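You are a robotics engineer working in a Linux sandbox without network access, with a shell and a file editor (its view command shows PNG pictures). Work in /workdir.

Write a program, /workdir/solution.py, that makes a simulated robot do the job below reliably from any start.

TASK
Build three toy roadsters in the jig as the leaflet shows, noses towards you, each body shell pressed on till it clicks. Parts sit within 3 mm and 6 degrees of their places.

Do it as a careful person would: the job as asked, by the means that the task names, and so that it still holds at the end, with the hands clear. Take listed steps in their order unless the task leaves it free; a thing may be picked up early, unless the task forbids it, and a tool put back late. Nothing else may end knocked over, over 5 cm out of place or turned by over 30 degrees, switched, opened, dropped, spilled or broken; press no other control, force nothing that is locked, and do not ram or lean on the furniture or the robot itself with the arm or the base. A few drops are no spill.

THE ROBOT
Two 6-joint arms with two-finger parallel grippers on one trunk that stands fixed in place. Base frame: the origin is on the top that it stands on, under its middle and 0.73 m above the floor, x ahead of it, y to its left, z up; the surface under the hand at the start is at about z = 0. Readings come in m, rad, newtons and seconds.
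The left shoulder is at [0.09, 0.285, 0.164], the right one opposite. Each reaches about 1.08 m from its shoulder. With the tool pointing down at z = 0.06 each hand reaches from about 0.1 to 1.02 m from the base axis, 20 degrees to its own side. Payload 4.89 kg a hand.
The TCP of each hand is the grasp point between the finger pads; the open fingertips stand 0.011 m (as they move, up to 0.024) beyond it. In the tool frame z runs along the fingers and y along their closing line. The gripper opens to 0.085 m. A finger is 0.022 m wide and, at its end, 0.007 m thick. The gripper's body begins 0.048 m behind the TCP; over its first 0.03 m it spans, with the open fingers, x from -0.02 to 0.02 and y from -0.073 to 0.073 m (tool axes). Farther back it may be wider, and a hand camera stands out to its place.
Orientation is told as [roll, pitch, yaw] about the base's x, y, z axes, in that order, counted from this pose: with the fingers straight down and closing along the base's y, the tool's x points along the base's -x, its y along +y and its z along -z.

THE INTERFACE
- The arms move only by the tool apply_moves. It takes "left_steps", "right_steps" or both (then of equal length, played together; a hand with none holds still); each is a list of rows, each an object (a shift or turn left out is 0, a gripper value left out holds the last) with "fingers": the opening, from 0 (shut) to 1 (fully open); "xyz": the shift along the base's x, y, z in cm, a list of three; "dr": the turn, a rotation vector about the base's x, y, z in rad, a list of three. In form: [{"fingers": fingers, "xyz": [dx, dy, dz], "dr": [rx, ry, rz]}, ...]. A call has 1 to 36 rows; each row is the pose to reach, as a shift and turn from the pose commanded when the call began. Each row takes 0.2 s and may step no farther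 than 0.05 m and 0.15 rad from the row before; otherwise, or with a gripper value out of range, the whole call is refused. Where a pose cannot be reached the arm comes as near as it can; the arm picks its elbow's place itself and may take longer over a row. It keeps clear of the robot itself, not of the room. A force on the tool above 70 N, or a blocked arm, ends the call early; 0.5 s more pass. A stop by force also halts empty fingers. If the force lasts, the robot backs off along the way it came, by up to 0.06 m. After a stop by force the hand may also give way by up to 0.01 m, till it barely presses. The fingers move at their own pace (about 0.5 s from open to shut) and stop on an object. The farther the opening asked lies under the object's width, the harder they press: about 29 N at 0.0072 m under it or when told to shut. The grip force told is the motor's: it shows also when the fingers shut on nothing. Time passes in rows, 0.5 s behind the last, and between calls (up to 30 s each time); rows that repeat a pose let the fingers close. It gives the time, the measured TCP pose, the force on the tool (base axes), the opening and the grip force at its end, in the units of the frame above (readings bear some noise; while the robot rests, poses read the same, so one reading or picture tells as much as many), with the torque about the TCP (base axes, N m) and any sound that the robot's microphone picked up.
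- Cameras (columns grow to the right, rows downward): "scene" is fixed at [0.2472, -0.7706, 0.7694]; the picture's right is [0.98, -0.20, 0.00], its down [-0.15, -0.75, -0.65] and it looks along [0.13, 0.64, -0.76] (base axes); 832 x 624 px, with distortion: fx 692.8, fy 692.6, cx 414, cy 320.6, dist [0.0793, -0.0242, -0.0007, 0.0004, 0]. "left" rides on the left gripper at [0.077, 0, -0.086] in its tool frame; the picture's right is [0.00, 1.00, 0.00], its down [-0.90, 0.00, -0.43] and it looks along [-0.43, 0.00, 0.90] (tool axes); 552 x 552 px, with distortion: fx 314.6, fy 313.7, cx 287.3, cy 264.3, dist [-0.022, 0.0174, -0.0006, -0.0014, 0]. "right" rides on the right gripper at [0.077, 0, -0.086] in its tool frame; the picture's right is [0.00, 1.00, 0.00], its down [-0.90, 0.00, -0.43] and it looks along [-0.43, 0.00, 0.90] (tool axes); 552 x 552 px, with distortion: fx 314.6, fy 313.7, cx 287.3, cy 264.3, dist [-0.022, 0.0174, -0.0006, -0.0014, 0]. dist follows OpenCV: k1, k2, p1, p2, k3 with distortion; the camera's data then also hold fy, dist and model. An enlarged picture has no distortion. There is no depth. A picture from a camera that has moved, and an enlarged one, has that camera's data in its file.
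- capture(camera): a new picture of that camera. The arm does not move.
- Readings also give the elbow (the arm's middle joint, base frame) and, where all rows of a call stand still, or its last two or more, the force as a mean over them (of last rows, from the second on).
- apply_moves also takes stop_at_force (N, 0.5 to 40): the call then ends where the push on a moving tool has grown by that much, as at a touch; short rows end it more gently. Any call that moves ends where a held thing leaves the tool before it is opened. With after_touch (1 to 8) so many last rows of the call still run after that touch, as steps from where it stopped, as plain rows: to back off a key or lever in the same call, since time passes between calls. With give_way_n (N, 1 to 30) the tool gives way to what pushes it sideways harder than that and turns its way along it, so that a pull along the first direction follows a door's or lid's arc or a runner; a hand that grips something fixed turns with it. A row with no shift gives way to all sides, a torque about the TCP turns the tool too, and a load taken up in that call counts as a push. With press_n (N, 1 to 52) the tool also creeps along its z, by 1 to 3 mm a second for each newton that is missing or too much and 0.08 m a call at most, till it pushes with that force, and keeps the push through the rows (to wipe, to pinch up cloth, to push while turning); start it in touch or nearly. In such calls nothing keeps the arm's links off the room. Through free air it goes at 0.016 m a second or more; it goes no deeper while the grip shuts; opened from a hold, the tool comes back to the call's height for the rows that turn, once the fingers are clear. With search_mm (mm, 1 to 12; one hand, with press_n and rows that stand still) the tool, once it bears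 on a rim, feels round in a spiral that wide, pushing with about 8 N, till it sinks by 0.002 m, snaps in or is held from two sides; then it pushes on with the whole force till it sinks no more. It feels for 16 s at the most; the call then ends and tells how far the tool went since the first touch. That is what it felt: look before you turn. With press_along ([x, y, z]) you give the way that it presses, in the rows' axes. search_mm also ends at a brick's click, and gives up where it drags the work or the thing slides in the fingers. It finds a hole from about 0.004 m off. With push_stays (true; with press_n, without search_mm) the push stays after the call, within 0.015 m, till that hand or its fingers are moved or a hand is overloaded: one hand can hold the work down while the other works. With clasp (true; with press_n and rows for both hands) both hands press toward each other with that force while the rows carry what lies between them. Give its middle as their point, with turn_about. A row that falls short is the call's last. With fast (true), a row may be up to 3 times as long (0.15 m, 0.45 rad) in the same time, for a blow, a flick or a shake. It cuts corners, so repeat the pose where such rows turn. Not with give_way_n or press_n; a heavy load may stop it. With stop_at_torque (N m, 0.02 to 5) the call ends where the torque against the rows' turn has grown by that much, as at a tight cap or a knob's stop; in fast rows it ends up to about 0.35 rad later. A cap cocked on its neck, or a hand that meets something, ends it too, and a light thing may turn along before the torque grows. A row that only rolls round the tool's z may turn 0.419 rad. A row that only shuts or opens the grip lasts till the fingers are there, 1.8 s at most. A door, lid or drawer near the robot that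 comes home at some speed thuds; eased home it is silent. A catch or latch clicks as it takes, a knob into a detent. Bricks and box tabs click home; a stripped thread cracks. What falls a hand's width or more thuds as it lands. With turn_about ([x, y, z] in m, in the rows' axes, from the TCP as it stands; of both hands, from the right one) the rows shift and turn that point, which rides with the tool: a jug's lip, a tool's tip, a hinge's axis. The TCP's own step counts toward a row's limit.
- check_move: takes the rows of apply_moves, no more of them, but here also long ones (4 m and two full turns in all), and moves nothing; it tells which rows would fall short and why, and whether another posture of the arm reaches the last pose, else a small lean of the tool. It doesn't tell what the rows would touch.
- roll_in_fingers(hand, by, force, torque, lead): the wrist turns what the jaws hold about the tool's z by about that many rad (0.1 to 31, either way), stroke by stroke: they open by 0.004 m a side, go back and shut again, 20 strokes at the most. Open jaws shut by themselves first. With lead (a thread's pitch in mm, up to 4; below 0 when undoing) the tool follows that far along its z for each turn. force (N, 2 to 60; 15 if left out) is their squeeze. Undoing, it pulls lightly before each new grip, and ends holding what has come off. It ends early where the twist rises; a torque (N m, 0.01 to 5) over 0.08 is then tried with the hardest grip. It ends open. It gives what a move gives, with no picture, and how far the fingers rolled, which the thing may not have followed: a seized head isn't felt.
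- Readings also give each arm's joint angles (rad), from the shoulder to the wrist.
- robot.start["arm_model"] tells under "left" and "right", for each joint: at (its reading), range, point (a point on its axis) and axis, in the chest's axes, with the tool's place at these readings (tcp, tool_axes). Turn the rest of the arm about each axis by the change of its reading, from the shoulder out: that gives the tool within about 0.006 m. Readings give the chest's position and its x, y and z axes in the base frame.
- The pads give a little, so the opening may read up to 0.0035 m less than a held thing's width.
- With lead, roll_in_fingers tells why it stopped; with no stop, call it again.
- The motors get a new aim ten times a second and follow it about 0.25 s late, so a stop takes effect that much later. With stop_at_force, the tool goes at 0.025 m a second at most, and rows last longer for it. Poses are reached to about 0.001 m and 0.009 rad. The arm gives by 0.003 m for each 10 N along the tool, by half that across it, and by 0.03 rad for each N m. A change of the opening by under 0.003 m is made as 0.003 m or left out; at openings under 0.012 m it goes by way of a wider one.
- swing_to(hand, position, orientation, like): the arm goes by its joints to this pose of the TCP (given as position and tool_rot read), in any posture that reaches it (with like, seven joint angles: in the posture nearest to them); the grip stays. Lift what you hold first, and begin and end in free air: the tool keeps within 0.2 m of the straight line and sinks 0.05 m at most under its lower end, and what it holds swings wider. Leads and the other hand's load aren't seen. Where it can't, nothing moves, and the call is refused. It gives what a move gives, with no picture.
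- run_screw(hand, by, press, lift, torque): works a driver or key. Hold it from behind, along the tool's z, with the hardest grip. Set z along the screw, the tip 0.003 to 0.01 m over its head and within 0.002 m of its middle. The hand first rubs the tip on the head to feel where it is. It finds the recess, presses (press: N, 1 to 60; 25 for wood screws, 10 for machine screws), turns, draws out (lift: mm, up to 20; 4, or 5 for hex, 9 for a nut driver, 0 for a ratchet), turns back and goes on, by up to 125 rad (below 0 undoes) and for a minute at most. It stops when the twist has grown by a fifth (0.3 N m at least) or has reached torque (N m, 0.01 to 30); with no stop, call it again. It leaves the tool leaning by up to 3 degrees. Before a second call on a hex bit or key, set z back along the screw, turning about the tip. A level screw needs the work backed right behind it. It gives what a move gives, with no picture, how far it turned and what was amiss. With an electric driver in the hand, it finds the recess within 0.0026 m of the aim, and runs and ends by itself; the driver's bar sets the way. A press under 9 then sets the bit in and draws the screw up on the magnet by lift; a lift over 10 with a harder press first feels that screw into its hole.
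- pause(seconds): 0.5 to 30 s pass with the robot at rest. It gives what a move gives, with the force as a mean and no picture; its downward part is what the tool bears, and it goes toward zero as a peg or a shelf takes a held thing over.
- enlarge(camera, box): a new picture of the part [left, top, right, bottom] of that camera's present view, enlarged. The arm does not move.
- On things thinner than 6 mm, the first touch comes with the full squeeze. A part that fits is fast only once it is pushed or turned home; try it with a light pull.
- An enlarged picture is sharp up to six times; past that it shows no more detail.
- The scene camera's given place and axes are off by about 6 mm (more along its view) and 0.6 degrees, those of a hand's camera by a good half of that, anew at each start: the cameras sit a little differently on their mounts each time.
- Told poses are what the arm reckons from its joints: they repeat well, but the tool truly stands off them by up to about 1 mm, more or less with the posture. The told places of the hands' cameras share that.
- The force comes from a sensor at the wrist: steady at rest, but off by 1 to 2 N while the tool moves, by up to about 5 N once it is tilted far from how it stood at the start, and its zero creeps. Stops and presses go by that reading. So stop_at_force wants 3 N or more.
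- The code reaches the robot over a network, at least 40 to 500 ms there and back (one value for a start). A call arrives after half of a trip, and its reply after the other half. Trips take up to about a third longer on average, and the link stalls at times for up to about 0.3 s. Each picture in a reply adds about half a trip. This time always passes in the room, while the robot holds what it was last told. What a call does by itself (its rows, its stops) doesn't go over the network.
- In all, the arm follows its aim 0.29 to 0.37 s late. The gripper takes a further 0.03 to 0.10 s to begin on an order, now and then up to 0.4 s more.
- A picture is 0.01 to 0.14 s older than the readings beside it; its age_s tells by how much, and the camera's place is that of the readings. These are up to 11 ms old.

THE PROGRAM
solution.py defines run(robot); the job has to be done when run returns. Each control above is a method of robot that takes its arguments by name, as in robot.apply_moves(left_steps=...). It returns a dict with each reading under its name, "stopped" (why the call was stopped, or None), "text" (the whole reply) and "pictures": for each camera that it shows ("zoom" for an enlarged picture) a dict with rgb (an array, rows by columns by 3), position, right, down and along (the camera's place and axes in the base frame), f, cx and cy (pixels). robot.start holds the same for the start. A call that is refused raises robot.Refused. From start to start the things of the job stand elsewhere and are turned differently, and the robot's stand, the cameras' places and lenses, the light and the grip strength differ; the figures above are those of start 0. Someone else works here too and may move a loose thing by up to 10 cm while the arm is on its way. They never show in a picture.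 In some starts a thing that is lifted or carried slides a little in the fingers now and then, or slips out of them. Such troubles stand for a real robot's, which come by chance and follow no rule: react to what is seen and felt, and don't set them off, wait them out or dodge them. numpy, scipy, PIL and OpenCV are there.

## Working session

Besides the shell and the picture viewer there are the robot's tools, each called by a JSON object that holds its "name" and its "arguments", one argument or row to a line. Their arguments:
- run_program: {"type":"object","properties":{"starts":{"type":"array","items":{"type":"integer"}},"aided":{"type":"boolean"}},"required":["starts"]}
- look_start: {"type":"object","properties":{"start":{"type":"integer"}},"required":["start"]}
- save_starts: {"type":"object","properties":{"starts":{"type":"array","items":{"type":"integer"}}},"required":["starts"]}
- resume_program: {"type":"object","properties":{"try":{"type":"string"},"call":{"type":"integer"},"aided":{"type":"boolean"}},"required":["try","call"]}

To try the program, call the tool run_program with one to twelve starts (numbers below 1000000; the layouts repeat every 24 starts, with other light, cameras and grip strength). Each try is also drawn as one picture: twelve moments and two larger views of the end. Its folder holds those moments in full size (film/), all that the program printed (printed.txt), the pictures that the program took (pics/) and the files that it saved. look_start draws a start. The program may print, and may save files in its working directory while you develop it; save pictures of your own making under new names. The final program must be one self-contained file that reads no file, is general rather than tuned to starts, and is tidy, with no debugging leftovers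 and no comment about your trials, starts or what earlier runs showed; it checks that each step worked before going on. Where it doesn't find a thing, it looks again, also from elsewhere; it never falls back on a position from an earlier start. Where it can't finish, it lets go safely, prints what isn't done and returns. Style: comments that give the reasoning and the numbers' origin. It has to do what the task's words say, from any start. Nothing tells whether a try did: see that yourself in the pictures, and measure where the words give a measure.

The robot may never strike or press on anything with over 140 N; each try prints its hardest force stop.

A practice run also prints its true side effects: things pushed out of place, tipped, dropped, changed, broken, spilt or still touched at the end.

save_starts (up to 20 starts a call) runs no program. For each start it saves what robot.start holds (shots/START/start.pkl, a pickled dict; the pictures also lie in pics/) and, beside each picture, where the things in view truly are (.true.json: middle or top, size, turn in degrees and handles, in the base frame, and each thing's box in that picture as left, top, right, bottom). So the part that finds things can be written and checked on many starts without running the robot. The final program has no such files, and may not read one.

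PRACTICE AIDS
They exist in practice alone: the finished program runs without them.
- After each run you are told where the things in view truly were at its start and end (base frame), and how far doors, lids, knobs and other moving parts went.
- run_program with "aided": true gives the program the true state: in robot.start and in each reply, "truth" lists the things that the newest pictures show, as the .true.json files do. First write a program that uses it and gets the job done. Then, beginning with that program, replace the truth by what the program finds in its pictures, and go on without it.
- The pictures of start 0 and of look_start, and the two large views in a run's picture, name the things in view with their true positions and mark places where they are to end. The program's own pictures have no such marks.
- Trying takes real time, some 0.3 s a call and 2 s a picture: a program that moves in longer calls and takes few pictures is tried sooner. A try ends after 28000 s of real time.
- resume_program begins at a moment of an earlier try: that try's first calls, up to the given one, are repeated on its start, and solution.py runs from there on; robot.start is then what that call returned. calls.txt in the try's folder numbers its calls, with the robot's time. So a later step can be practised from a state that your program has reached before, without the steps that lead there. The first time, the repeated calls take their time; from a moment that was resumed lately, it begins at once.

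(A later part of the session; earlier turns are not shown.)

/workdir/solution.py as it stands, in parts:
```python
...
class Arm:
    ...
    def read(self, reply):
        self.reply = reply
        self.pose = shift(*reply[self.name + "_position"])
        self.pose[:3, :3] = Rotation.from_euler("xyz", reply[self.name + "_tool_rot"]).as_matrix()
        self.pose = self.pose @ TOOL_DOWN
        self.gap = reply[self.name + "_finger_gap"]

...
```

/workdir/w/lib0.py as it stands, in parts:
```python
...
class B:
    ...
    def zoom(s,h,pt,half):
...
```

{"name": "run_program", "arguments": {
  "starts": [169,1204,2309,3414,4519,5624,6731,7836,8944,10049,11155,12260]
}}

```text
start 169: the program ran to its end; ended at 676 s after 298 calls; force stops 0; side effects: none; picture: runs/040_start169/film.png
truly, at the start (base frame, m): roadster chassis middle [0.227, 0.175, 0.007], turned -94.0 degrees; wheel axle middle [0.354, 0.347, 0.013], turned 3.0 degrees; wheel axle middle [0.356, 0.315, 0.013], turned 3.0 degrees; seat tub middle [0.366, -0.228, 0.013], turned -13.0 degrees; roadster chassis middle [0.215, 0.25, 0.007], turned -94.0 degrees; wheel axle middle [0.358, 0.283, 0.013], turned 3.0 degrees; wheel axle middle [0.36, 0.251, 0.013], turned 3.0 degrees; seat tub middle [0.303, -0.372, 0.013], turned -21.0 degrees; roadster chassis middle [0.24, 0.335, 0.007], turned -114.0 degrees; wheel axle middle [0.361, 0.219, 0.013], turned 3.0 degrees; wheel axle middle [0.363, 0.187, 0.013], turned 3.0 degrees; seat tub middle [0.318, -0.496, 0.013], turned -98.0 degrees; body shell middle [0.119, -0.215, 0.015], turned -88.0 degrees; body shell middle [0.254, -0.263, 0.015], turned -78.0 degrees; body shell middle [0.197, -0.378, 0.015], turned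 -101.0 degrees; roadster leaflet middle [0.563, -0.296, 0.133], turned -71.0 degrees
truly, at the end (base frame, m): wheel axle middle [0.315, -0.118, 0.018], turned -90.0 degrees; wheel axle middle [0.316, -0.031, 0.018], turned -90.0 degrees; seat tub middle [0.282, -0.118, 0.03], turned -90.0 degrees; roadster chassis middle [0.281, -0.031, 0.021], turned -90.0 degrees; wheel axle middle [0.249, -0.031, 0.018], turned -90.0 degrees; wheel axle middle [0.249, -0.119, 0.018], turned -90.0 degrees; seat tub middle [0.283, 0.057, 0.03], turned -90.0 degrees; wheel axle middle [0.316, 0.057, 0.018], turned -89.0 degrees; wheel axle middle [0.25, 0.057, 0.018], turned -90.0 degrees; seat tub middle [0.283, -0.031, 0.03], turned -90.0 degrees; body shell middle [0.281, -0.031, 0.031], turned -90.0 degrees; body shell middle [0.281, -0.118, 0.031], turned -90.0 degrees; body shell middle [0.282, 0.057, 0.031], turned -90.0 degrees
Three roadsters stand in the jig.

start 1204: the program ran to its end; ended at 845 s after 339 calls; force stops 0; side effects: none; picture: runs/040_start1204/film.png
truly, at the start (base frame, m): roadster chassis middle [0.272, 0.26, 0.007], turned -93.0 degrees; wheel axle middle [0.486, 0.345, 0.013], turned -18.0 degrees; wheel axle middle [0.476, 0.314, 0.013], turned -18.0 degrees; seat tub middle [0.439, -0.124, 0.013], turned 10.0 degrees; roadster chassis middle [0.179, 0.331, 0.007], turned -76.0 degrees; wheel axle middle [0.466, 0.284, 0.013], turned -18.0 degrees; wheel axle middle [0.456, 0.253, 0.013], turned -18.0 degrees; seat tub middle [0.365, -0.167, 0.013], turned 28.0 degrees; roadster chassis middle [0.233, 0.433, 0.007], turned -77.0 degrees; wheel axle middle [0.446, 0.223, 0.013], turned -18.0 degrees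; wheel axle middle [0.436, 0.193, 0.013], turned -18.0 degrees; seat tub middle [0.373, -0.314, 0.013], turned -93.0 degrees; body shell middle [0.147, -0.095, 0.015], turned -99.0 degrees; body shell middle [0.147, -0.188, 0.015], turned -87.0 degrees; body shell middle [0.193, -0.295, 0.015], turned -93.0 degrees; roadster leaflet middle [0.598, -0.223, 0.133], turned -97.0 degrees
truly, at the end (base frame, m): wheel axle middle [0.315, 0.069, 0.018], turned -90.0 degrees; wheel axle middle [0.25, -0.018, 0.018], turned -90.0 degrees; seat tub middle [0.283, 0.158, 0.03], turned -90.0 degrees; roadster chassis middle [0.281, 0.158, 0.021], turned -90.0 degrees; wheel axle middle [0.316, -0.018, 0.018], turned -90.0 degrees; wheel axle middle [0.249, 0.069, 0.018], turned -90.0 degrees; seat tub middle [0.283, 0.07, 0.03], turned -90.0 degrees; roadster chassis middle [0.281, 0.07, 0.021], turned -90.0 degrees; wheel axle middle [0.316, 0.158, 0.018], turned -90.0 degrees; wheel axle middle [0.25, 0.158, 0.018], turned -90.0 degrees; seat tub middle [0.283, -0.017, 0.03], turned -90.0 degrees; body shell middle [0.281, -0.018, 0.031], turned -90.0 degrees; body shell middle [0.281, 0.07, 0.031], turned -90.0 degrees; body shell middle [0.281, 0.158, 0.031], turned -90.0 degrees
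Trying again: something is in the way of the body shell of roadster 1.
Three roadsters stand in the jig.

start 2309: the program ran to its end; ended at 799 s after 316 calls; force stops 0; side effects: none; picture: runs/040_start2309/film.png
truly, at the start (base frame, m): roadster chassis middle [0.174, 0.245, 0.007], turned -59.0 degrees; wheel axle middle [0.438, 0.408, 0.013], turned -11.0 degrees; wheel axle middle [0.432, 0.376, 0.013], turned -11.0 degrees; seat tub middle [0.359, -0.159, 0.013], turned 20.0 degrees; roadster chassis middle [0.29, 0.337, 0.007], turned -73.0 degrees; wheel axle middle [0.425, 0.345, 0.013], turned -11.0 degrees; wheel axle middle [0.419, 0.314, 0.013], turned -11.0 degrees; seat tub middle [0.358, -0.261, 0.013], turned 7.0 degrees; roadster chassis middle [0.256, 0.415, 0.007], turned -88.0 degrees; wheel axle middle [0.413, 0.282, 0.013], turned -11.0 degrees; wheel axle middle [0.407, 0.251, 0.013], turned -11.0 degrees; seat tub middle [0.331, -0.358, 0.013], turned -105.0 degrees; body shell middle [0.239, -0.128, 0.015], turned -91.0 degrees; body shell middle [0.249, -0.198, 0.015], turned -84.0 degrees; body shell middle [0.189, -0.279, 0.015], turned -106.0 degrees; roadster leaflet middle [0.575, -0.274, 0.133], turned -106.0 degrees
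truly, at the end (base frame, m): roadster chassis middle [0.281, -0.018, 0.021], turned -90.0 degrees; wheel axle middle [0.315, 0.157, 0.018], turned -90.0 degrees; wheel axle middle [0.249, 0.07, 0.018], turned -90.0 degrees; seat tub middle [0.282, 0.071, 0.03], turned -90.0 degrees; roadster chassis middle [0.281, 0.07, 0.021], turned -90.0 degrees; wheel axle middle [0.315, 0.07, 0.018], turned -90.0 degrees; wheel axle middle [0.249, -0.018, 0.018], turned -90.0 degrees; seat tub middle [0.283, 0.158, 0.03], turned -90.0 degrees; wheel axle middle [0.315, -0.018, 0.018], turned -90.0 degrees; wheel axle middle [0.249, 0.157, 0.018], turned -90.0 degrees; seat tub middle [0.282, -0.018, 0.03], turned -90.0 degrees; body shell middle [0.281, 0.07, 0.031], turned -90.0 degrees; body shell middle [0.281, -0.018, 0.031], turned -90.0 degrees; body shell middle [0.282, 0.158, 0.031], turned -90.0 degrees
Trying again: the fingers did not get hold of the chassis as planned.
Three roadsters stand in the jig.

start 3414: the program ran to its end; ended at 1635 s after 552 calls; force stops 0; side effects: none; picture: runs/040_start3414/film.png
truly, at the start (base frame, m): roadster chassis middle [0.171, 0.264, 0.007], turned -96.0 degrees; wheel axle middle [0.428, 0.388, 0.013], turned -15.0 degrees; wheel axle middle [0.42, 0.357, 0.013], turned -15.0 degrees; seat tub middle [0.39, -0.079, 0.013], turned -13.0 degrees; roadster chassis middle [0.217, 0.336, 0.007], turned -104.0 degrees; wheel axle middle [0.412, 0.326, 0.013], turned -15.0 degrees; wheel axle middle [0.404, 0.295, 0.013], turned -15.0 degrees; seat tub middle [0.375, -0.272, 0.013], turned 26.0 degrees; roadster chassis middle [0.232, 0.45, 0.007], turned -116.0 degrees; wheel axle middle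 [0.395, 0.264, 0.013], turned -15.0 degrees; wheel axle middle [0.387, 0.233, 0.013], turned -15.0 degrees; seat tub middle [0.126, -0.265, 0.013], turned -96.0 degrees; body shell middle [0.166, -0.118, 0.015], turned -94.0 degrees; body shell middle [0.253, -0.195, 0.015], turned -95.0 degrees; body shell middle [0.252, -0.285, 0.015], turned -80.0 degrees; roadster leaflet middle [0.569, -0.284, 0.133], turned -95.0 degrees
truly, at the end (base frame, m): roadster chassis middle [0.282, 0.158, 0.021], turned -90.0 degrees; wheel axle middle [0.249, -0.018, 0.018], turned -90.0 degrees; wheel axle middle [0.316, 0.07, 0.018], turned -90.0 degrees; seat tub middle [0.283, 0.07, 0.03], turned -90.0 degrees; wheel axle middle [0.249, 0.07, 0.018], turned -90.0 degrees; wheel axle middle [0.315, -0.018, 0.018], turned -90.0 degrees; seat tub middle [0.282, -0.018, 0.03], turned -90.0 degrees; roadster chassis middle [0.282, 0.07, 0.021], turned -90.0 degrees; wheel axle middle [0.249, 0.158, 0.018], turned -90.0 degrees; wheel axle middle [0.315, 0.158, 0.018], turned -90.0 degrees; seat tub middle [0.282, 0.158, 0.03], turned -90.0 degrees; body shell middle [0.282, 0.07, 0.031], turned -90.0 degrees; body shell middle [0.281, -0.018, 0.031], turned -90.0 degrees; body shell middle [0.282, 0.158, 0.031], turned -90.0 degrees
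Trying again: the chassis slipped out of the fingers.
Trying again: the fingers did not get hold of the chassis as planned.
Trying again: the chassis is not where it was seen.
Trying again: the chassis slipped out of the fingers.
Trying again: the seat tub slipped out of the fingers.
Three roadsters stand in the jig.

start 4519: the program ran to its end; ended at 577 s after 297 calls; force stops 0; side effects: none; picture: runs/040_start4519/film.png
truly, at the start (base frame, m): roadster chassis middle [0.127, 0.159, 0.007], turned -66.0 degrees; wheel axle middle [0.421, 0.281, 0.013], turned 33.0 degrees; wheel axle middle [0.439, 0.254, 0.013], turned 33.0 degrees; seat tub middle [0.323, -0.258, 0.013], turned 2.0 degrees; roadster chassis middle [0.316, 0.247, 0.007], turned -87.0 degrees; wheel axle middle [0.456, 0.228, 0.013], turned 33.0 degrees; wheel axle middle [0.474, 0.201, 0.013], turned 33.0 degrees; seat tub middle [0.362, -0.354, 0.013], turned 8.0 degrees; roadster chassis middle [0.2, 0.319, 0.007], turned -90.0 degrees; wheel axle middle [0.491, 0.174, 0.013], turned 33.0 degrees; wheel axle middle [0.509, 0.147, 0.013], turned 33.0 degrees; seat tub middle [0.361, -0.456, 0.013], turned -99.0 degrees; body shell middle [0.22, -0.216, 0.015], turned -99.0 degrees; body shell middle [0.201, -0.297, 0.015], turned -81.0 degrees; body shell middle [0.261, -0.384, 0.015], turned -78.0 degrees; roadster leaflet middle [0.574, -0.336, 0.133], turned -75.0 degrees
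truly, at the end (base frame, m): roadster chassis middle [0.281, -0.03, 0.021], turned -90.0 degrees; wheel axle middle [0.25, -0.118, 0.018], turned -90.0 degrees; wheel axle middle [0.316, -0.117, 0.018], turned -90.0 degrees; seat tub middle [0.282, 0.058, 0.03], turned -90.0 degrees; wheel axle middle [0.25, -0.03, 0.018], turned -90.0 degrees; wheel axle middle [0.316, -0.03, 0.018], turned -90.0 degrees; seat tub middle [0.283, -0.118, 0.03], turned -90.0 degrees; wheel axle middle [0.315, 0.059, 0.018], turned -90.0 degrees; wheel axle middle [0.249, 0.058, 0.018], turned -90.0 degrees; seat tub middle [0.283, -0.03, 0.03], turned -90.0 degrees; body shell middle [0.281, -0.118, 0.031], turned -90.0 degrees; body shell middle [0.281, -0.03, 0.031], turned -90.0 degrees; body shell middle [0.281, 0.058, 0.031], turned -90.0 degrees
Three roadsters stand in the jig.

start 5624: the program ran to its end; ended at 911 s after 422 calls; force stops 0; side effects: none; picture: runs/040_start5624/film.png
truly, at the start (base frame, m): wheel axle middle [0.485, 0.312, 0.013], turned 19.0 degrees; wheel axle middle [0.495, 0.281, 0.013], turned 19.0 degrees; seat tub middle [0.37, -0.089, 0.013], turned -34.0 degrees; roadster chassis middle [0.332, 0.273, 0.007], turned -131.0 degrees; wheel axle middle [0.505, 0.251, 0.013], turned 19.0 degrees; wheel axle middle [0.516, 0.221, 0.013], turned 19.0 degrees; seat tub middle [0.351, -0.222, 0.013], turned -26.0 degrees; roadster chassis middle [0.39, 0.434, 0.007], turned -107.0 degrees; wheel axle middle [0.526, 0.191, 0.013], turned 19.0 degrees; wheel axle middle [0.537, 0.16, 0.013], turned 19.0 degrees; seat tub middle [0.194, -0.371, 0.013], turned -123.0 degrees; body shell middle [0.228, -0.126, 0.015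], turned -78.0 degrees; body shell middle [0.24, -0.2, 0.015], turned -92.0 degrees; body shell middle [0.246, -0.271, 0.015], turned -88.0 degrees; roadster leaflet middle [0.564, -0.249, 0.133], turned -99.0 degrees; axle rack middle [0.511, 0.236, 0.004], turned -71.0 degrees
truly, at the end (base frame, m): wheel axle middle [0.315, -0.018, 0.018], turned -89.0 degrees; wheel axle middle [0.25, 0.07, 0.018], turned 90.0 degrees; seat tub middle [0.282, -0.019, 0.03], turned -90.0 degrees; roadster chassis middle [0.282, 0.07, 0.021], turned -90.0 degrees; wheel axle middle [0.316, 0.159, 0.018], turned -90.0 degrees; wheel axle middle [0.249, -0.018, 0.018], turned -89.0 degrees; seat tub middle [0.283, 0.071, 0.03], turned -90.0 degrees; roadster chassis middle [0.281, -0.019, 0.021], turned -90.0 degrees; wheel axle middle [0.315, 0.07, 0.018], turned -90.0 degrees; wheel axle middle [0.25, 0.158, 0.018], turned -90.0 degrees; seat tub middle [0.283, 0.159, 0.03], turned -90.0 degrees; body shell middle [0.281, -0.019, 0.031], turned -90.0 degrees; body shell middle [0.282, 0.07, 0.031], turned -90.0 degrees; body shell middle [0.282, 0.158, 0.031], turned -90.0 degrees
Trying again: the chassis slipped out of the fingers.
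Trying again: the fingers met something beside the chassis.
Trying again: the wheel axle slipped out of the fingers.
Trying again: the fingers met something beside the wheel axle.
Three roadsters stand in the jig.

start 6731: the program ran to its end; ended at 582 s after 309 calls; force stops 0; side effects: none; picture: runs/040_start6731/film.png
truly, at the start (base frame, m): roadster chassis middle [0.252, 0.257, 0.007], turned -81.0 degrees; wheel axle middle [0.476, 0.378, 0.013], turned 15.0 degrees; wheel axle middle [0.484, 0.347, 0.013], turned 15.0 degrees; seat tub middle [0.361, -0.145, 0.013], turned -19.0 degrees; roadster chassis middle [0.257, 0.346, 0.007], turned -94.0 degrees; wheel axle middle [0.493, 0.316, 0.013], turned 15.0 degrees; wheel axle middle [0.501, 0.285, 0.013], turned 15.0 degrees; seat tub middle [0.36, -0.286, 0.013], turned 9.0 degrees; roadster chassis middle [0.234, 0.456, 0.007], turned -112.0 degrees; wheel axle middle [0.509, 0.254, 0.013], turned 15.0 degrees; wheel axle middle [0.517, 0.223, 0.013], turned 15.0 degrees; seat tub middle [0.134, -0.288, 0.013], turned -89.0 degrees; body shell middle [0.17, -0.113, 0.015], turned -111.0 degrees; body shell middle [0.259, -0.211, 0.015], turned -90.0 degrees; body shell middle [0.264, -0.279, 0.015], turned -91.0 degrees; roadster leaflet middle [0.512, -0.284, 0.133], turned -92.0 degrees
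truly, at the end (base frame, m): wheel axle middle [0.316, -0.018, 0.018], turned -90.0 degrees; wheel axle middle [0.25, -0.017, 0.018], turned -90.0 degrees; seat tub middle [0.283, -0.018, 0.03], turned -90.0 degrees; roadster chassis middle [0.281, 0.07, 0.021], turned -90.0 degrees; wheel axle middle [0.315, 0.07, 0.018], turned -90.0 degrees; wheel axle middle [0.249, 0.071, 0.018], turned -90.0 degrees; seat tub middle [0.283, 0.071, 0.03], turned -90.0 degrees; wheel axle middle [0.316, 0.159, 0.018], turned -90.0 degrees; wheel axle middle [0.25, 0.159, 0.018], turned -91.0 degrees; seat tub middle [0.283, 0.159, 0.03], turned -91.0 degrees; body shell middle [0.281, 0.07, 0.031], turned -90.0 degrees; body shell middle [0.281, -0.018, 0.031], turned -90.0 degrees; body shell middle [0.281, 0.158, 0.031], turned -90.0 degrees
Three roadsters stand in the jig.

start 7836: the program ran to its end; ended at 659 s after 297 calls; force stops 0; side effects: none; picture: runs/040_start7836/film.png
truly, at the start (base frame, m): roadster chassis middle [0.225, 0.143, 0.007], turned -82.0 degrees; wheel axle middle [0.374, 0.328, 0.013], turned 15.0 degrees; wheel axle middle [0.382, 0.297, 0.013], turned 15.0 degrees; seat tub middle [0.326, -0.253, 0.013], turned -19.0 degrees; roadster chassis middle [0.121, 0.228, 0.007], turned -91.0 degrees; wheel axle middle [0.39, 0.266, 0.013], turned 15.0 degrees; wheel axle middle [0.399, 0.235, 0.013], turned 15.0 degrees; seat tub middle [0.405, -0.381, 0.013], turned -5.0 degrees; roadster chassis middle [0.198, 0.308, 0.007], turned -106.0 degrees; wheel axle middle [0.407, 0.204, 0.013], turned 15.0 degrees; wheel axle middle [0.415, 0.173, 0.013], turned 15.0 degrees; seat tub middle [0.255, -0.499, 0.013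], turned -97.0 degrees; body shell middle [0.212, -0.212, 0.015], turned -97.0 degrees; body shell middle [0.186, -0.292, 0.015], turned -78.0 degrees; body shell middle [0.239, -0.384, 0.015], turned -88.0 degrees; roadster leaflet middle [0.567, -0.333, 0.133], turned -88.0 degrees
truly, at the end (base frame, m): wheel axle middle [0.316, -0.118, 0.018], turned -90.0 degrees; wheel axle middle [0.315, 0.057, 0.018], turned -90.0 degrees; seat tub middle [0.283, -0.03, 0.03], turned -90.0 degrees; roadster chassis middle [0.281, -0.03, 0.021], turned -90.0 degrees; wheel axle middle [0.25, -0.119, 0.018], turned -90.0 degrees; wheel axle middle [0.249, 0.057, 0.018], turned -90.0 degrees; seat tub middle [0.282, -0.118, 0.03], turned -90.0 degrees; roadster chassis middle [0.282, 0.058, 0.021], turned -90.0 degrees; wheel axle middle [0.315, -0.03, 0.018], turned -91.0 degrees; wheel axle middle [0.249, -0.03, 0.018], turned -89.0 degrees; seat tub middle [0.283, 0.057, 0.03], turned -90.0 degrees; body shell middle [0.281, -0.118, 0.031], turned -90.0 degrees; body shell middle [0.281, -0.03, 0.031], turned -90.0 degrees; body shell middle [0.282, 0.058, 0.031], turned -90.0 degrees
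Three roadsters stand in the jig.

start 8944: the program ran to its end; ended at 585 s after 307 calls; force stops 0; side effects: none; picture: runs/040_start8944/film.png
truly, at the start (base frame, m): roadster chassis middle [0.209, 0.152, 0.007], turned -74.0 degrees; wheel axle middle [0.391, 0.333, 0.013], turned -10.0 degrees; wheel axle middle [0.386, 0.302, 0.013], turned -10.0 degrees; seat tub middle [0.37, -0.241, 0.013], turned -3.0 degrees; roadster chassis middle [0.239, 0.22, 0.007], turned -89.0 degrees; wheel axle middle [0.381, 0.27, 0.013], turned -10.0 degrees; wheel axle middle [0.375, 0.239, 0.013], turned -10.0 degrees; seat tub middle [0.359, -0.339, 0.013], turned -5.0 degrees; roadster chassis middle [0.152, 0.324, 0.007], turned -90.0 degrees; wheel axle middle [0.37, 0.207, 0.013], turned -10.0 degrees; wheel axle middle [0.365, 0.176, 0.013], turned -10.0 degrees; seat tub middle [0.332, -0.48, 0.013], turned -64.0 degrees; body shell middle [0.27, -0.212, 0.015], turned -87.0 degrees; body shell middle [0.247, -0.296, 0.015], turned -89.0 degrees; body shell middle [0.189, -0.39, 0.015], turned -92.0 degrees; roadster leaflet middle [0.547, -0.337, 0.133], turned -94.0 degrees
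truly, at the end (base frame, m): wheel axle middle [0.315, -0.118, 0.018], turned -91.0 degrees; wheel axle middle [0.316, -0.031, 0.018], turned -89.0 degrees; seat tub middle [0.283, 0.058, 0.03], turned -90.0 degrees; roadster chassis middle [0.281, -0.031, 0.021], turned -90.0 degrees; wheel axle middle [0.249, -0.03, 0.018], turned -88.0 degrees; wheel axle middle [0.316, 0.057, 0.018], turned -90.0 degrees; seat tub middle [0.282, -0.118, 0.03], turned -90.0 degrees; wheel axle middle [0.249, 0.058, 0.018], turned -90.0 degrees; wheel axle middle [0.249, -0.117, 0.018], turned -91.0 degrees; seat tub middle [0.283, -0.03, 0.03], turned -90.0 degrees; body shell middle [0.281, -0.118, 0.031], turned -90.0 degrees; body shell middle [0.281, -0.031, 0.031], turned -90.0 degrees; body shell middle [0.282, 0.058, 0.031], turned -90.0 degrees
Three roadsters stand in the jig.

start 10049: the program ran to its end; ended at 663 s after 305 calls; force stops 0; side effects: none; picture: runs/040_start10049/film.png
truly, at the start (base frame, m): roadster chassis middle [0.258, 0.264, 0.007], turned -74.0 degrees; wheel axle middle [0.437, 0.393, 0.013], turned -27.0 degrees; wheel axle middle [0.423, 0.364, 0.013], turned -27.0 degrees; seat tub middle [0.37, -0.139, 0.013], turned 8.0 degrees; roadster chassis middle [0.13, 0.28, 0.007], turned -87.0 degrees; wheel axle middle [0.408, 0.336, 0.013], turned -27.0 degrees; wheel axle middle [0.393, 0.307, 0.013], turned -27.0 degrees; seat tub middle [0.365, -0.249, 0.013], turned 5.0 degrees; roadster chassis middle [0.248, 0.426, 0.007], turned -57.0 degrees; wheel axle middle [0.379, 0.279, 0.013], turned -27.0 degrees; wheel axle middle [0.364, 0.25, 0.013], turned -27.0 degrees; seat tub middle [0.128, -0.289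, 0.013], turned -97.0 degrees; body shell middle [0.225, -0.122, 0.015], turned -95.0 degrees; body shell middle [0.248, -0.208, 0.015], turned -97.0 degrees; body shell middle [0.243, -0.289, 0.015], turned -94.0 degrees; axle rack middle [0.401, 0.322, 0.004], turned -117.0 degrees
truly, at the end (base frame, m): wheel axle middle [0.25, 0.158, 0.018], turned -90.0 degrees; wheel axle middle [0.316, 0.158, 0.018], turned -90.0 degrees; seat tub middle [0.283, 0.071, 0.03], turned -90.0 degrees; roadster chassis middle [0.282, 0.158, 0.021], turned -90.0 degrees; wheel axle middle [0.249, -0.018, 0.018], turned -90.0 degrees; wheel axle middle [0.25, 0.07, 0.018], turned -90.0 degrees; seat tub middle [0.282, -0.018, 0.03], turned -90.0 degrees; roadster chassis middle [0.282, 0.07, 0.021], turned -90.0 degrees; wheel axle middle [0.315, -0.018, 0.018], turned -90.0 degrees; wheel axle middle [0.316, 0.07, 0.018], turned -90.0 degrees; seat tub middle [0.283, 0.158, 0.03], turned -90.0 degrees; body shell middle [0.282, 0.07, 0.031], turned -90.0 degrees; body shell middle [0.281, -0.018, 0.031], turned -91.0 degrees; body shell middle [0.282, 0.158, 0.031], turned -90.0 degrees
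Three roadsters stand in the jig.

start 11155: the program ran to its end; ended at 705 s after 323 calls; force stops 0; side effects: none; picture: runs/040_start11155/film.png
truly, at the start (base frame, m): roadster chassis middle [0.188, 0.196, 0.007], turned -84.0 degrees; wheel axle middle [0.484, 0.342, 0.013], turned -26.0 degrees; wheel axle middle [0.47, 0.313, 0.013], turned -26.0 degrees; seat tub middle [0.292, -0.174, 0.013], turned -13.0 degrees; roadster chassis middle [0.141, 0.278, 0.007], turned -93.0 degrees; wheel axle middle [0.456, 0.284, 0.013], turned -26.0 degrees; wheel axle middle [0.442, 0.255, 0.013], turned -26.0 degrees; seat tub middle [0.337, -0.357, 0.013], turned 18.0 degrees; roadster chassis middle [0.212, 0.379, 0.007], turned -74.0 degrees; wheel axle middle [0.428, 0.227, 0.013], turned -26.0 degrees; wheel axle middle [0.414, 0.198, 0.013], turned -26.0 degrees; seat tub middle [0.25, -0.423, 0.013], turned -110.0 degrees; body shell middle [0.141, -0.174, 0.015], turned -78.0 degrees; body shell middle [0.267, -0.259, 0.015], turned -90.0 degrees; body shell middle [0.213, -0.341, 0.015], turned -99.0 degrees; roadster leaflet middle [0.538, -0.255, 0.133], turned -102.0 degrees
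truly, at the end (base frame, m): wheel axle middle [0.25, -0.068, 0.018], turned -90.0 degrees; wheel axle middle [0.316, 0.107, 0.018], turned -90.0 degrees; seat tub middle [0.282, 0.02, 0.03], turned -90.0 degrees; roadster chassis middle [0.281, 0.02, 0.021], turned -90.0 degrees; wheel axle middle [0.315, 0.02, 0.018], turned -90.0 degrees; wheel axle middle [0.315, -0.068, 0.018], turned -90.0 degrees; seat tub middle [0.282, -0.068, 0.03], turned -90.0 degrees; wheel axle middle [0.249, 0.108, 0.018], turned -90.0 degrees; wheel axle middle [0.249, 0.02, 0.018], turned -90.0 degrees; seat tub middle [0.283, 0.108, 0.03], turned -90.0 degrees; body shell middle [0.281, 0.02, 0.031], turned -90.0 degrees; body shell middle [0.281, -0.068, 0.031], turned -90.0 degrees; body shell middle [0.282, 0.108, 0.031], turned -90.0 degrees
Trying again: the body shell slipped out of the fingers.
Three roadsters stand in the jig.

start 12260: the program ran to its end; ended at 757 s after 367 calls; force stops 0; side effects: none; picture: runs/040_start12260/film.png
truly, at the start (base frame, m): roadster chassis middle [0.17, 0.242, 0.007], turned -83.0 degrees; wheel axle middle [0.447, 0.33, 0.013], turned 17.0 degrees; wheel axle middle [0.456, 0.299, 0.013], turned 17.0 degrees; seat tub middle [0.375, -0.112, 0.013], turned -22.0 degrees; roadster chassis middle [0.301, 0.329, 0.007], turned -67.0 degrees; wheel axle middle [0.465, 0.269, 0.013], turned 17.0 degrees; wheel axle middle [0.475, 0.238, 0.013], turned 17.0 degrees; seat tub middle [0.36, -0.273, 0.013], turned 15.0 degrees; roadster chassis middle [0.272, 0.436, 0.007], turned -113.0 degrees; wheel axle middle [0.484, 0.207, 0.013], turned 17.0 degrees; wheel axle middle [0.493, 0.177, 0.013],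 turned 17.0 degrees; seat tub middle [0.118, -0.301, 0.013], turned -123.0 degrees; body shell middle [0.234, -0.112, 0.015], turned -92.0 degrees; body shell middle [0.231, -0.203, 0.015], turned -87.0 degrees; body shell middle [0.233, -0.279, 0.015], turned -92.0 degrees; roadster leaflet middle [0.539, -0.282, 0.133], turned -83.0 degrees
truly, at the end (base frame, m): roadster chassis middle [0.281, 0.07, 0.021], turned -90.0 degrees; wheel axle middle [0.315, -0.017, 0.018], turned -90.0 degrees; wheel axle middle [0.315, 0.07, 0.018], turned -90.0 degrees; seat tub middle [0.282, 0.071, 0.03], turned -90.0 degrees; roadster chassis middle [0.281, -0.018, 0.021], turned -90.0 degrees; wheel axle middle [0.249, -0.018, 0.018], turned -90.0 degrees; wheel axle middle [0.25, 0.071, 0.018], turned -90.0 degrees; seat tub middle [0.282, -0.018, 0.03], turned -90.0 degrees; roadster chassis middle [0.281, 0.159, 0.021], turned -90.0 degrees; wheel axle middle [0.249, 0.158, 0.018], turned -90.0 degrees; wheel axle middle [0.315, 0.158, 0.018], turned -90.0 degrees; seat tub middle [0.283, 0.158, 0.03], turned -90.0 degrees; body shell middle [0.281, 0.07, 0.031], turned -90.0 degrees; body shell middle [0.281, -0.018, 0.031], turned -90.0 degrees; body shell middle [0.281, 0.159, 0.031], turned -90.0 degrees
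Trying again: the wheel axle slipped out of the fingers.
Trying again: the body shell is not where it was seen.
Three roadsters stand in the jig.
```

```bash
cd /workdir; ls runs/040_start1204/pics | wc -l; ls runs/040_start1204/pics | tail -70 | grep png | tr '\n' ' '; echo; sed -n '236,300p' runs/040_start1204/calls.txt | awk '{printf "%s:%s:%s ", $1,$2,substr($4,1,3)}'; echo; grep -c enlarge <(sed -n '1,250p' runs/040_start1204/calls.txt); cat runs/0{38,39,40}_*/printed.txt | sed 's/roadster [0-9]//' | sort | uniq -c | sort -rn; grep -l slipped runs/0{38,39,40}_*/printed.txt | wc -l
```

```text
178
234_zoom.png 238_zoom.png 243_zoom.png 246_zoom.png 250_zoom.png 254_zoom.png 259_zoom.png 262_zoom.png 267_zoom.png 270_zoom.png 275_zoom.png 278_zoom.png 283_zoom.png 286_zoom.png 291_zoom.png 294_zoom.png 305_zoom.png 308_zoom.png 312_zoom.png 315_zoom.png 319_zoom.png 322_zoom.png 327_zoom.png 331_zoom.png 334_zoom.png 340_zoom.png 346_zoom.png 350_zoom.png 353_zoom.png 359_zoom.png 363_zoom.png 367_zoom.png 370_zoom.png 377_zoom.png 381_zoom.png 
236:556.3:app 237:558.0:app 238:559.6:app 239:560.1:enl 240:562.1:che 241:568.2:app 242:568.7:enl 243:570.8:app 244:574.2:app 245:576.1:app 246:576.6:enl 247:578.0:che 248:581.9:app 249:582.4:enl 250:585.9:app 251:591.1:app 252:591.6:che 253:593.6:app 254:594.1:enl 255:595.6:che 256:597.5:app 257:598.0:enl 258:600.8:app 259:603.9:app 260:604.4:che 261:608.0:app 262:611.2:app 263:613.2:app 264:614.8:app 265:615.3:che 266:622.0:app 267:622.5:enl 268:630.2:che 269:632.3:app 270:632.8:enl 271:633.5:che 272:636.0:app 273:636.5:enl 274:665.0:che 275:667.7:app 276:668.3:enl 277:675.5:che 278:677.6:app 279:678.1:enl 280:678.8:che 281:681.3:app 282:681.8:enl 283:713.9:app 284:714.4:che 285:717.0:app 286:717.5:enl 287:719.4:app 288:722.9:app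 289:724.9:app 290:725.4:enl 291:726.5:che 292:730.4:app 293:731.0:enl 294:733.9:app 295:739.4:app 296:742.5:app 297:745.7:app 298:747.4:app 299:747.9:enl 300:749.8:che 
65
     35 Three roadsters stand in the jig.
      7 Trying again: the chassis slipped out of the fingers.
      5 Trying again: the wheel axle slipped out of the fingers.
      5 Trying again: the fingers did not get hold of the chassis as planned.
      2 Trying again: the fingers met something beside the chassis.
      2 Trying again: the body shell is not where it was seen.
      1 Trying again: there is no way to the jig with the seat tub.
      1 Trying again: the seat tub slipped out of the fingers.
      1 Trying again: the fingers met something beside the wheel axle.
      1 Trying again: the fingers did not get hold of the body shell as planned.
      1 Trying again: the chassis is not where it was seen.
      1 Trying again: the body shell slipped out of the fingers.
      1 Trying again: something is in the way of the body shell of .
10
```

View /workdir/runs/040_start3414/film.png

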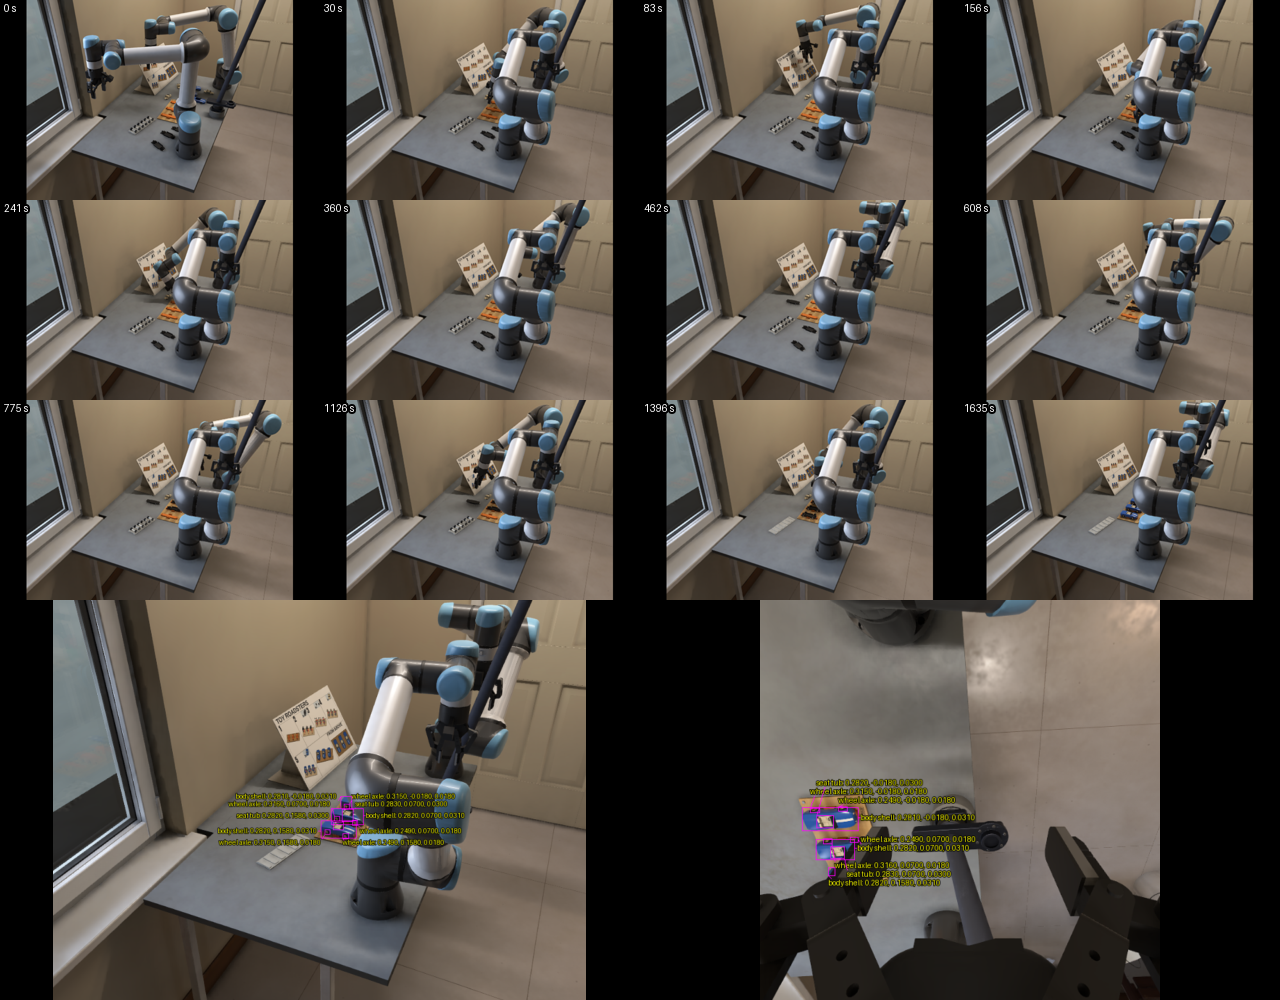

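```bash
cd /workdir; python3 - <<'E'
import glob, cv2, numpy as np
def sheet(files, out, cols, size):
    ims=[]
    for f in files:
        im=cv2.resize(cv2.imread(f),(size,size),interpolation=cv2.INTER_AREA)
        cv2.putText(im,f.split('/')[-1][:3],(4,16),0,.55,(0,255,255),2); ims.append(im)
    while len(ims)%cols: ims.append(np.zeros_like(ims[0]))
    cv2.imwrite(out,np.vstack([np.hstack(ims[i:i+cols]) for i in range(0,len(ims),cols)]))
a=sorted(glob.glob('runs/040_start1204/pics/*zoom.png'))
sheet([a[i] for i in (63,64,65,66,75,76)],'w/a.png',3,520)
b=sorted(glob.glob('runs/040_start3414/pics/*zoom.png'))
print(len(b))
sheet(b[14:94],'w/b.png',10,170)
E
```

```text
137
```

View /workdir/w/a.png

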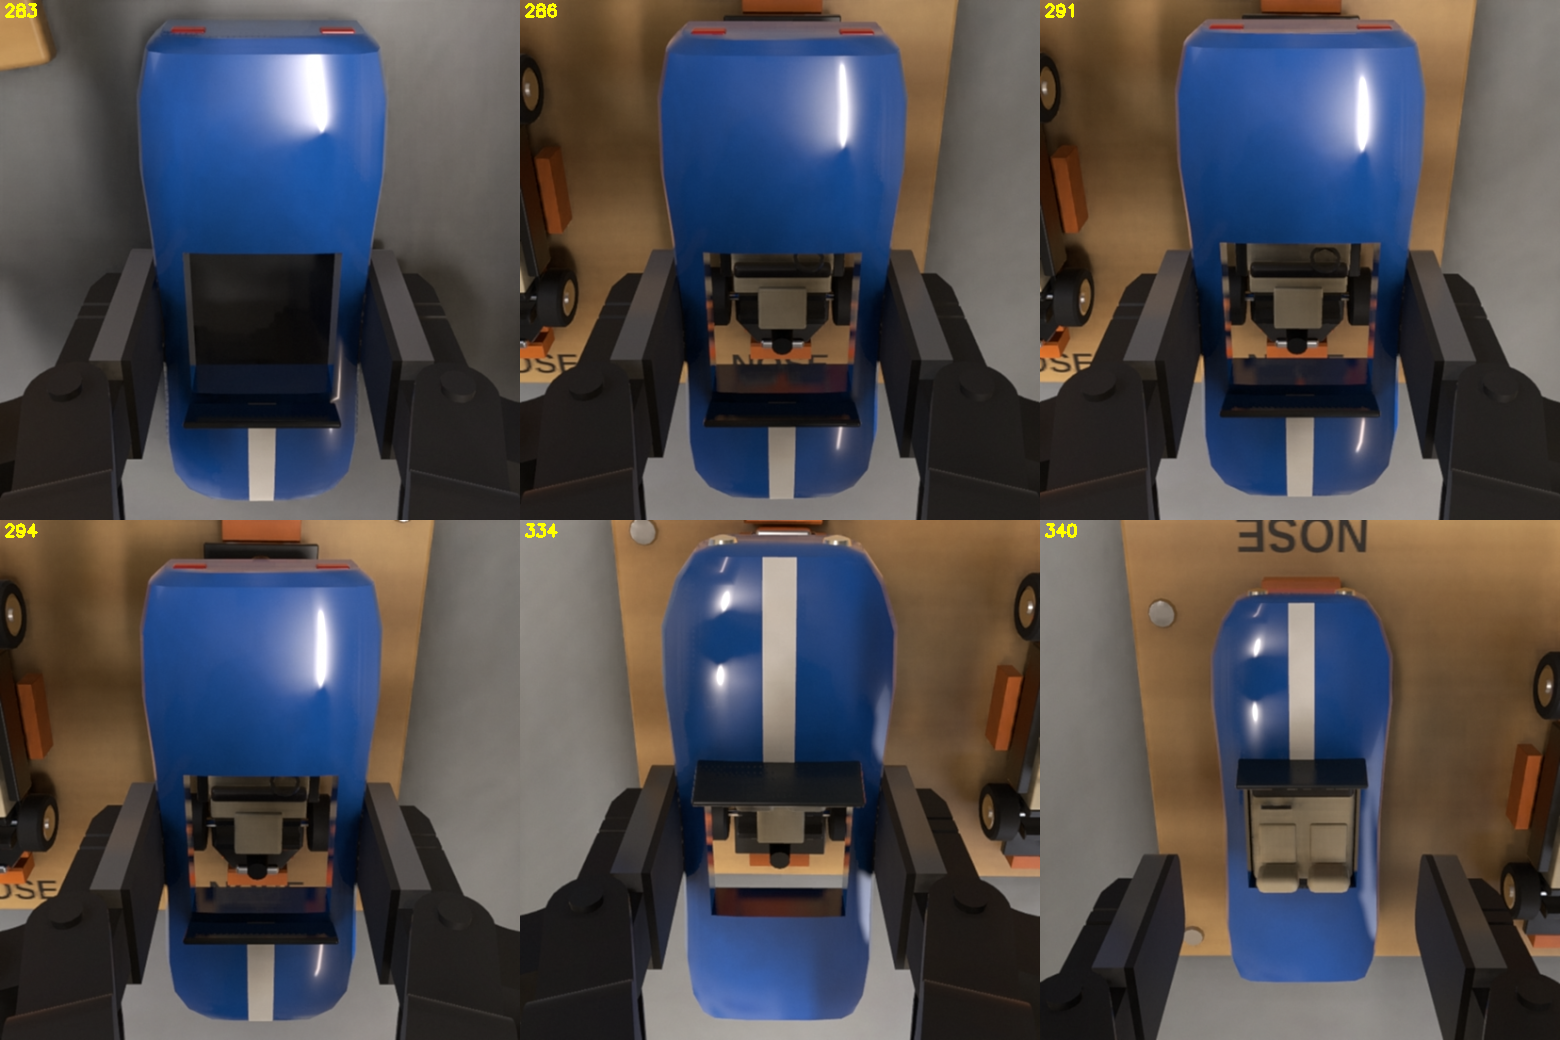

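View /workdir/w/b.png

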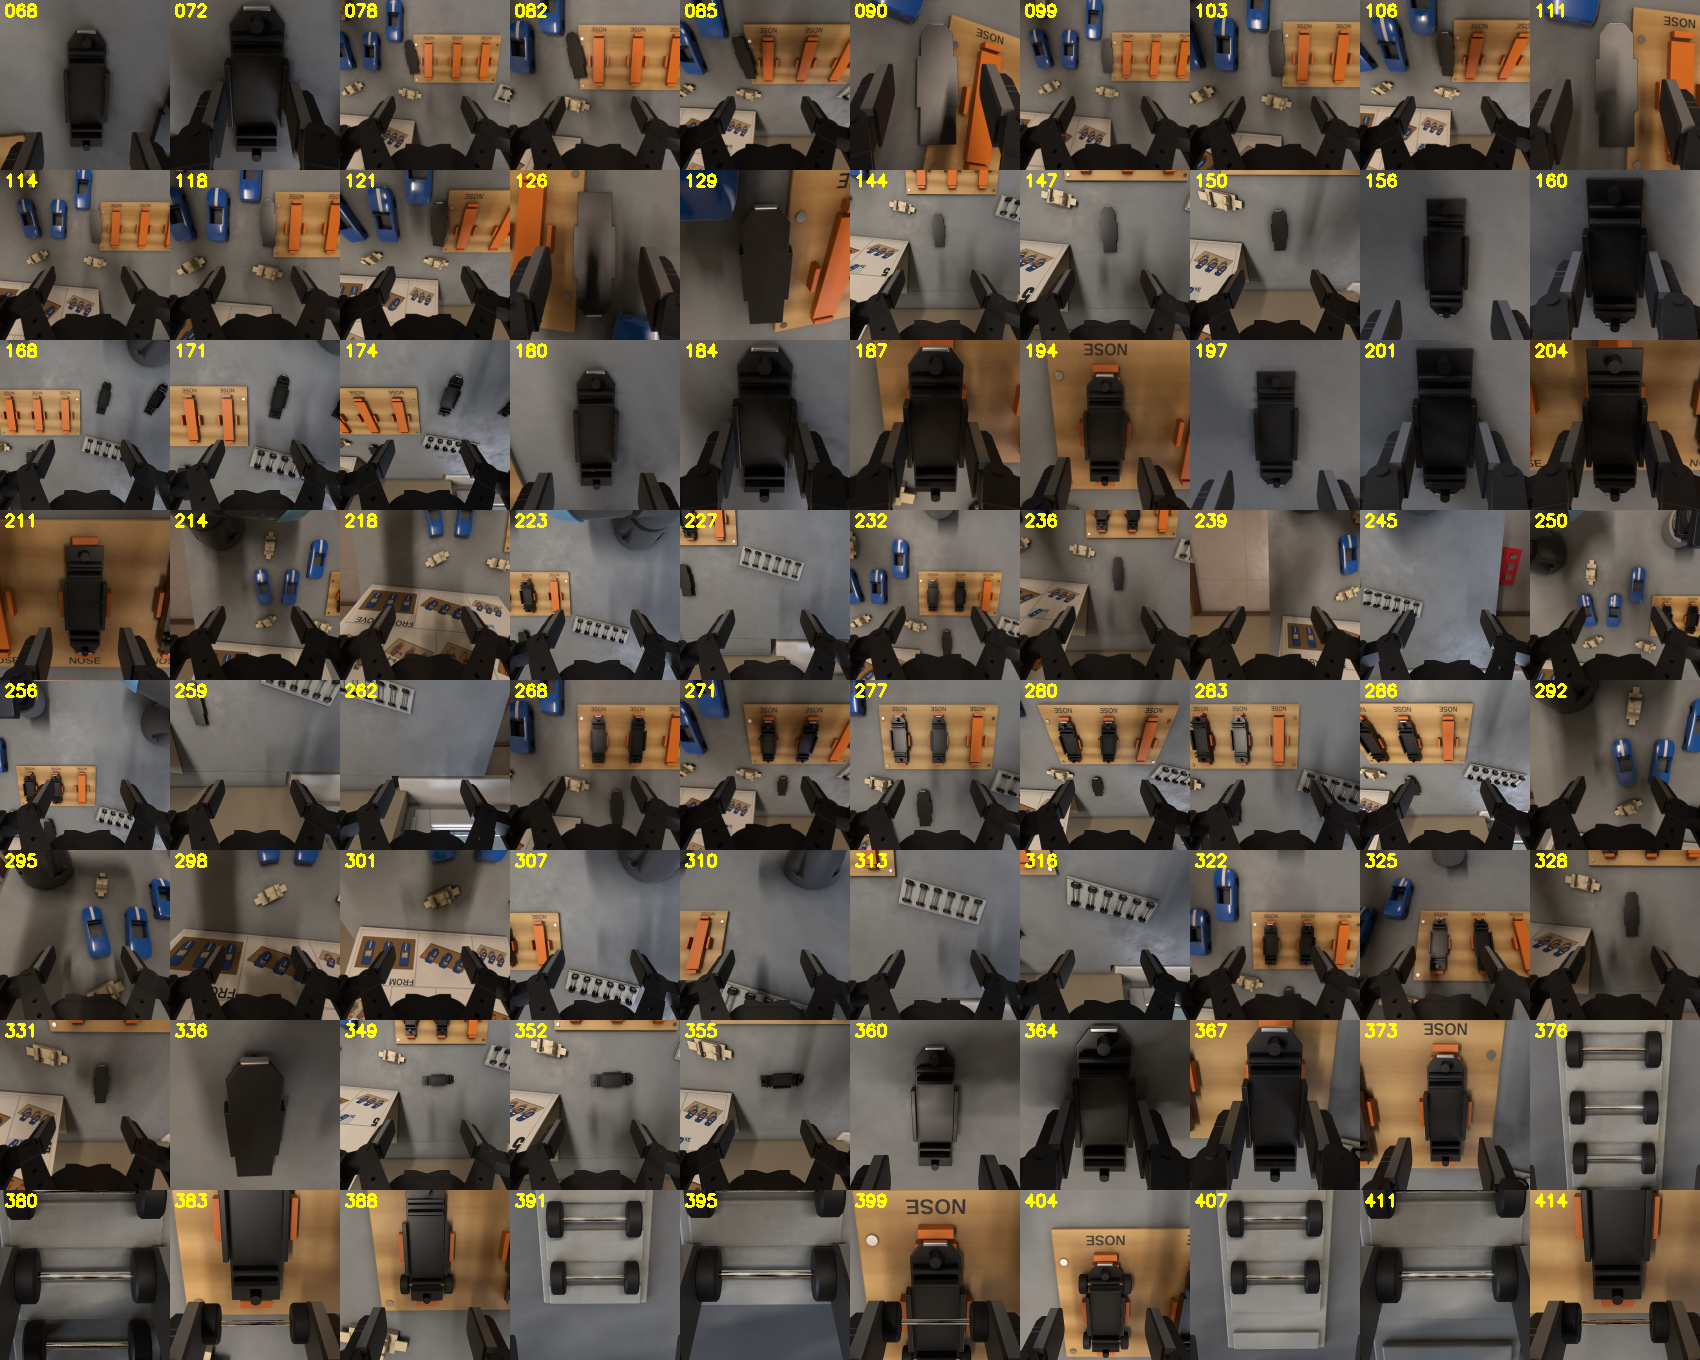

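```bash
cd /workdir; cmp solution.py w/final_candidate_3.py && echo "same as tested"; awk 'length>100' solution.py | wc -l; grep -nE "open\(|pickle|truth|note\(|TODO|debug|trial|earlier run|start [0-9]" solution.py; python3 - <<'E'
import ast, re, collections
src=open('solution.py').read(); t=ast.parse(src)
words=collections.Counter(re.findall(r'\w+',src))
names=set()
for n in ast.walk(t):
    if isinstance(n,(ast.FunctionDef,ast.ClassDef)): names.add(n.name)
    elif isinstance(n,ast.Name) and isinstance(n.ctx,ast.Store): names.add(n.id)
    elif isinstance(n,ast.Attribute) and isinstance(n.ctx,ast.Store): names.add(n.attr)
    elif isinstance(n,ast.alias): names.add((n.asname or n.name).split('.')[0])
print('unused:',[n for n in names if words[n]<2 and not n.startswith('_')])
E
grep -n "print(" solution.py
```

```text
same as tested
0
unused: ['run']
1811:            print(f"Trying again: {trouble}.")
1868:        print(f"The {arm.name} arm stays where it is: {trouble}.")
1878:        print(f"Stopped: {reason}.")
1882:    print("Not done: " + "; ".join(undone) + "." if undone else "Three roadsters stand in the jig.")
```

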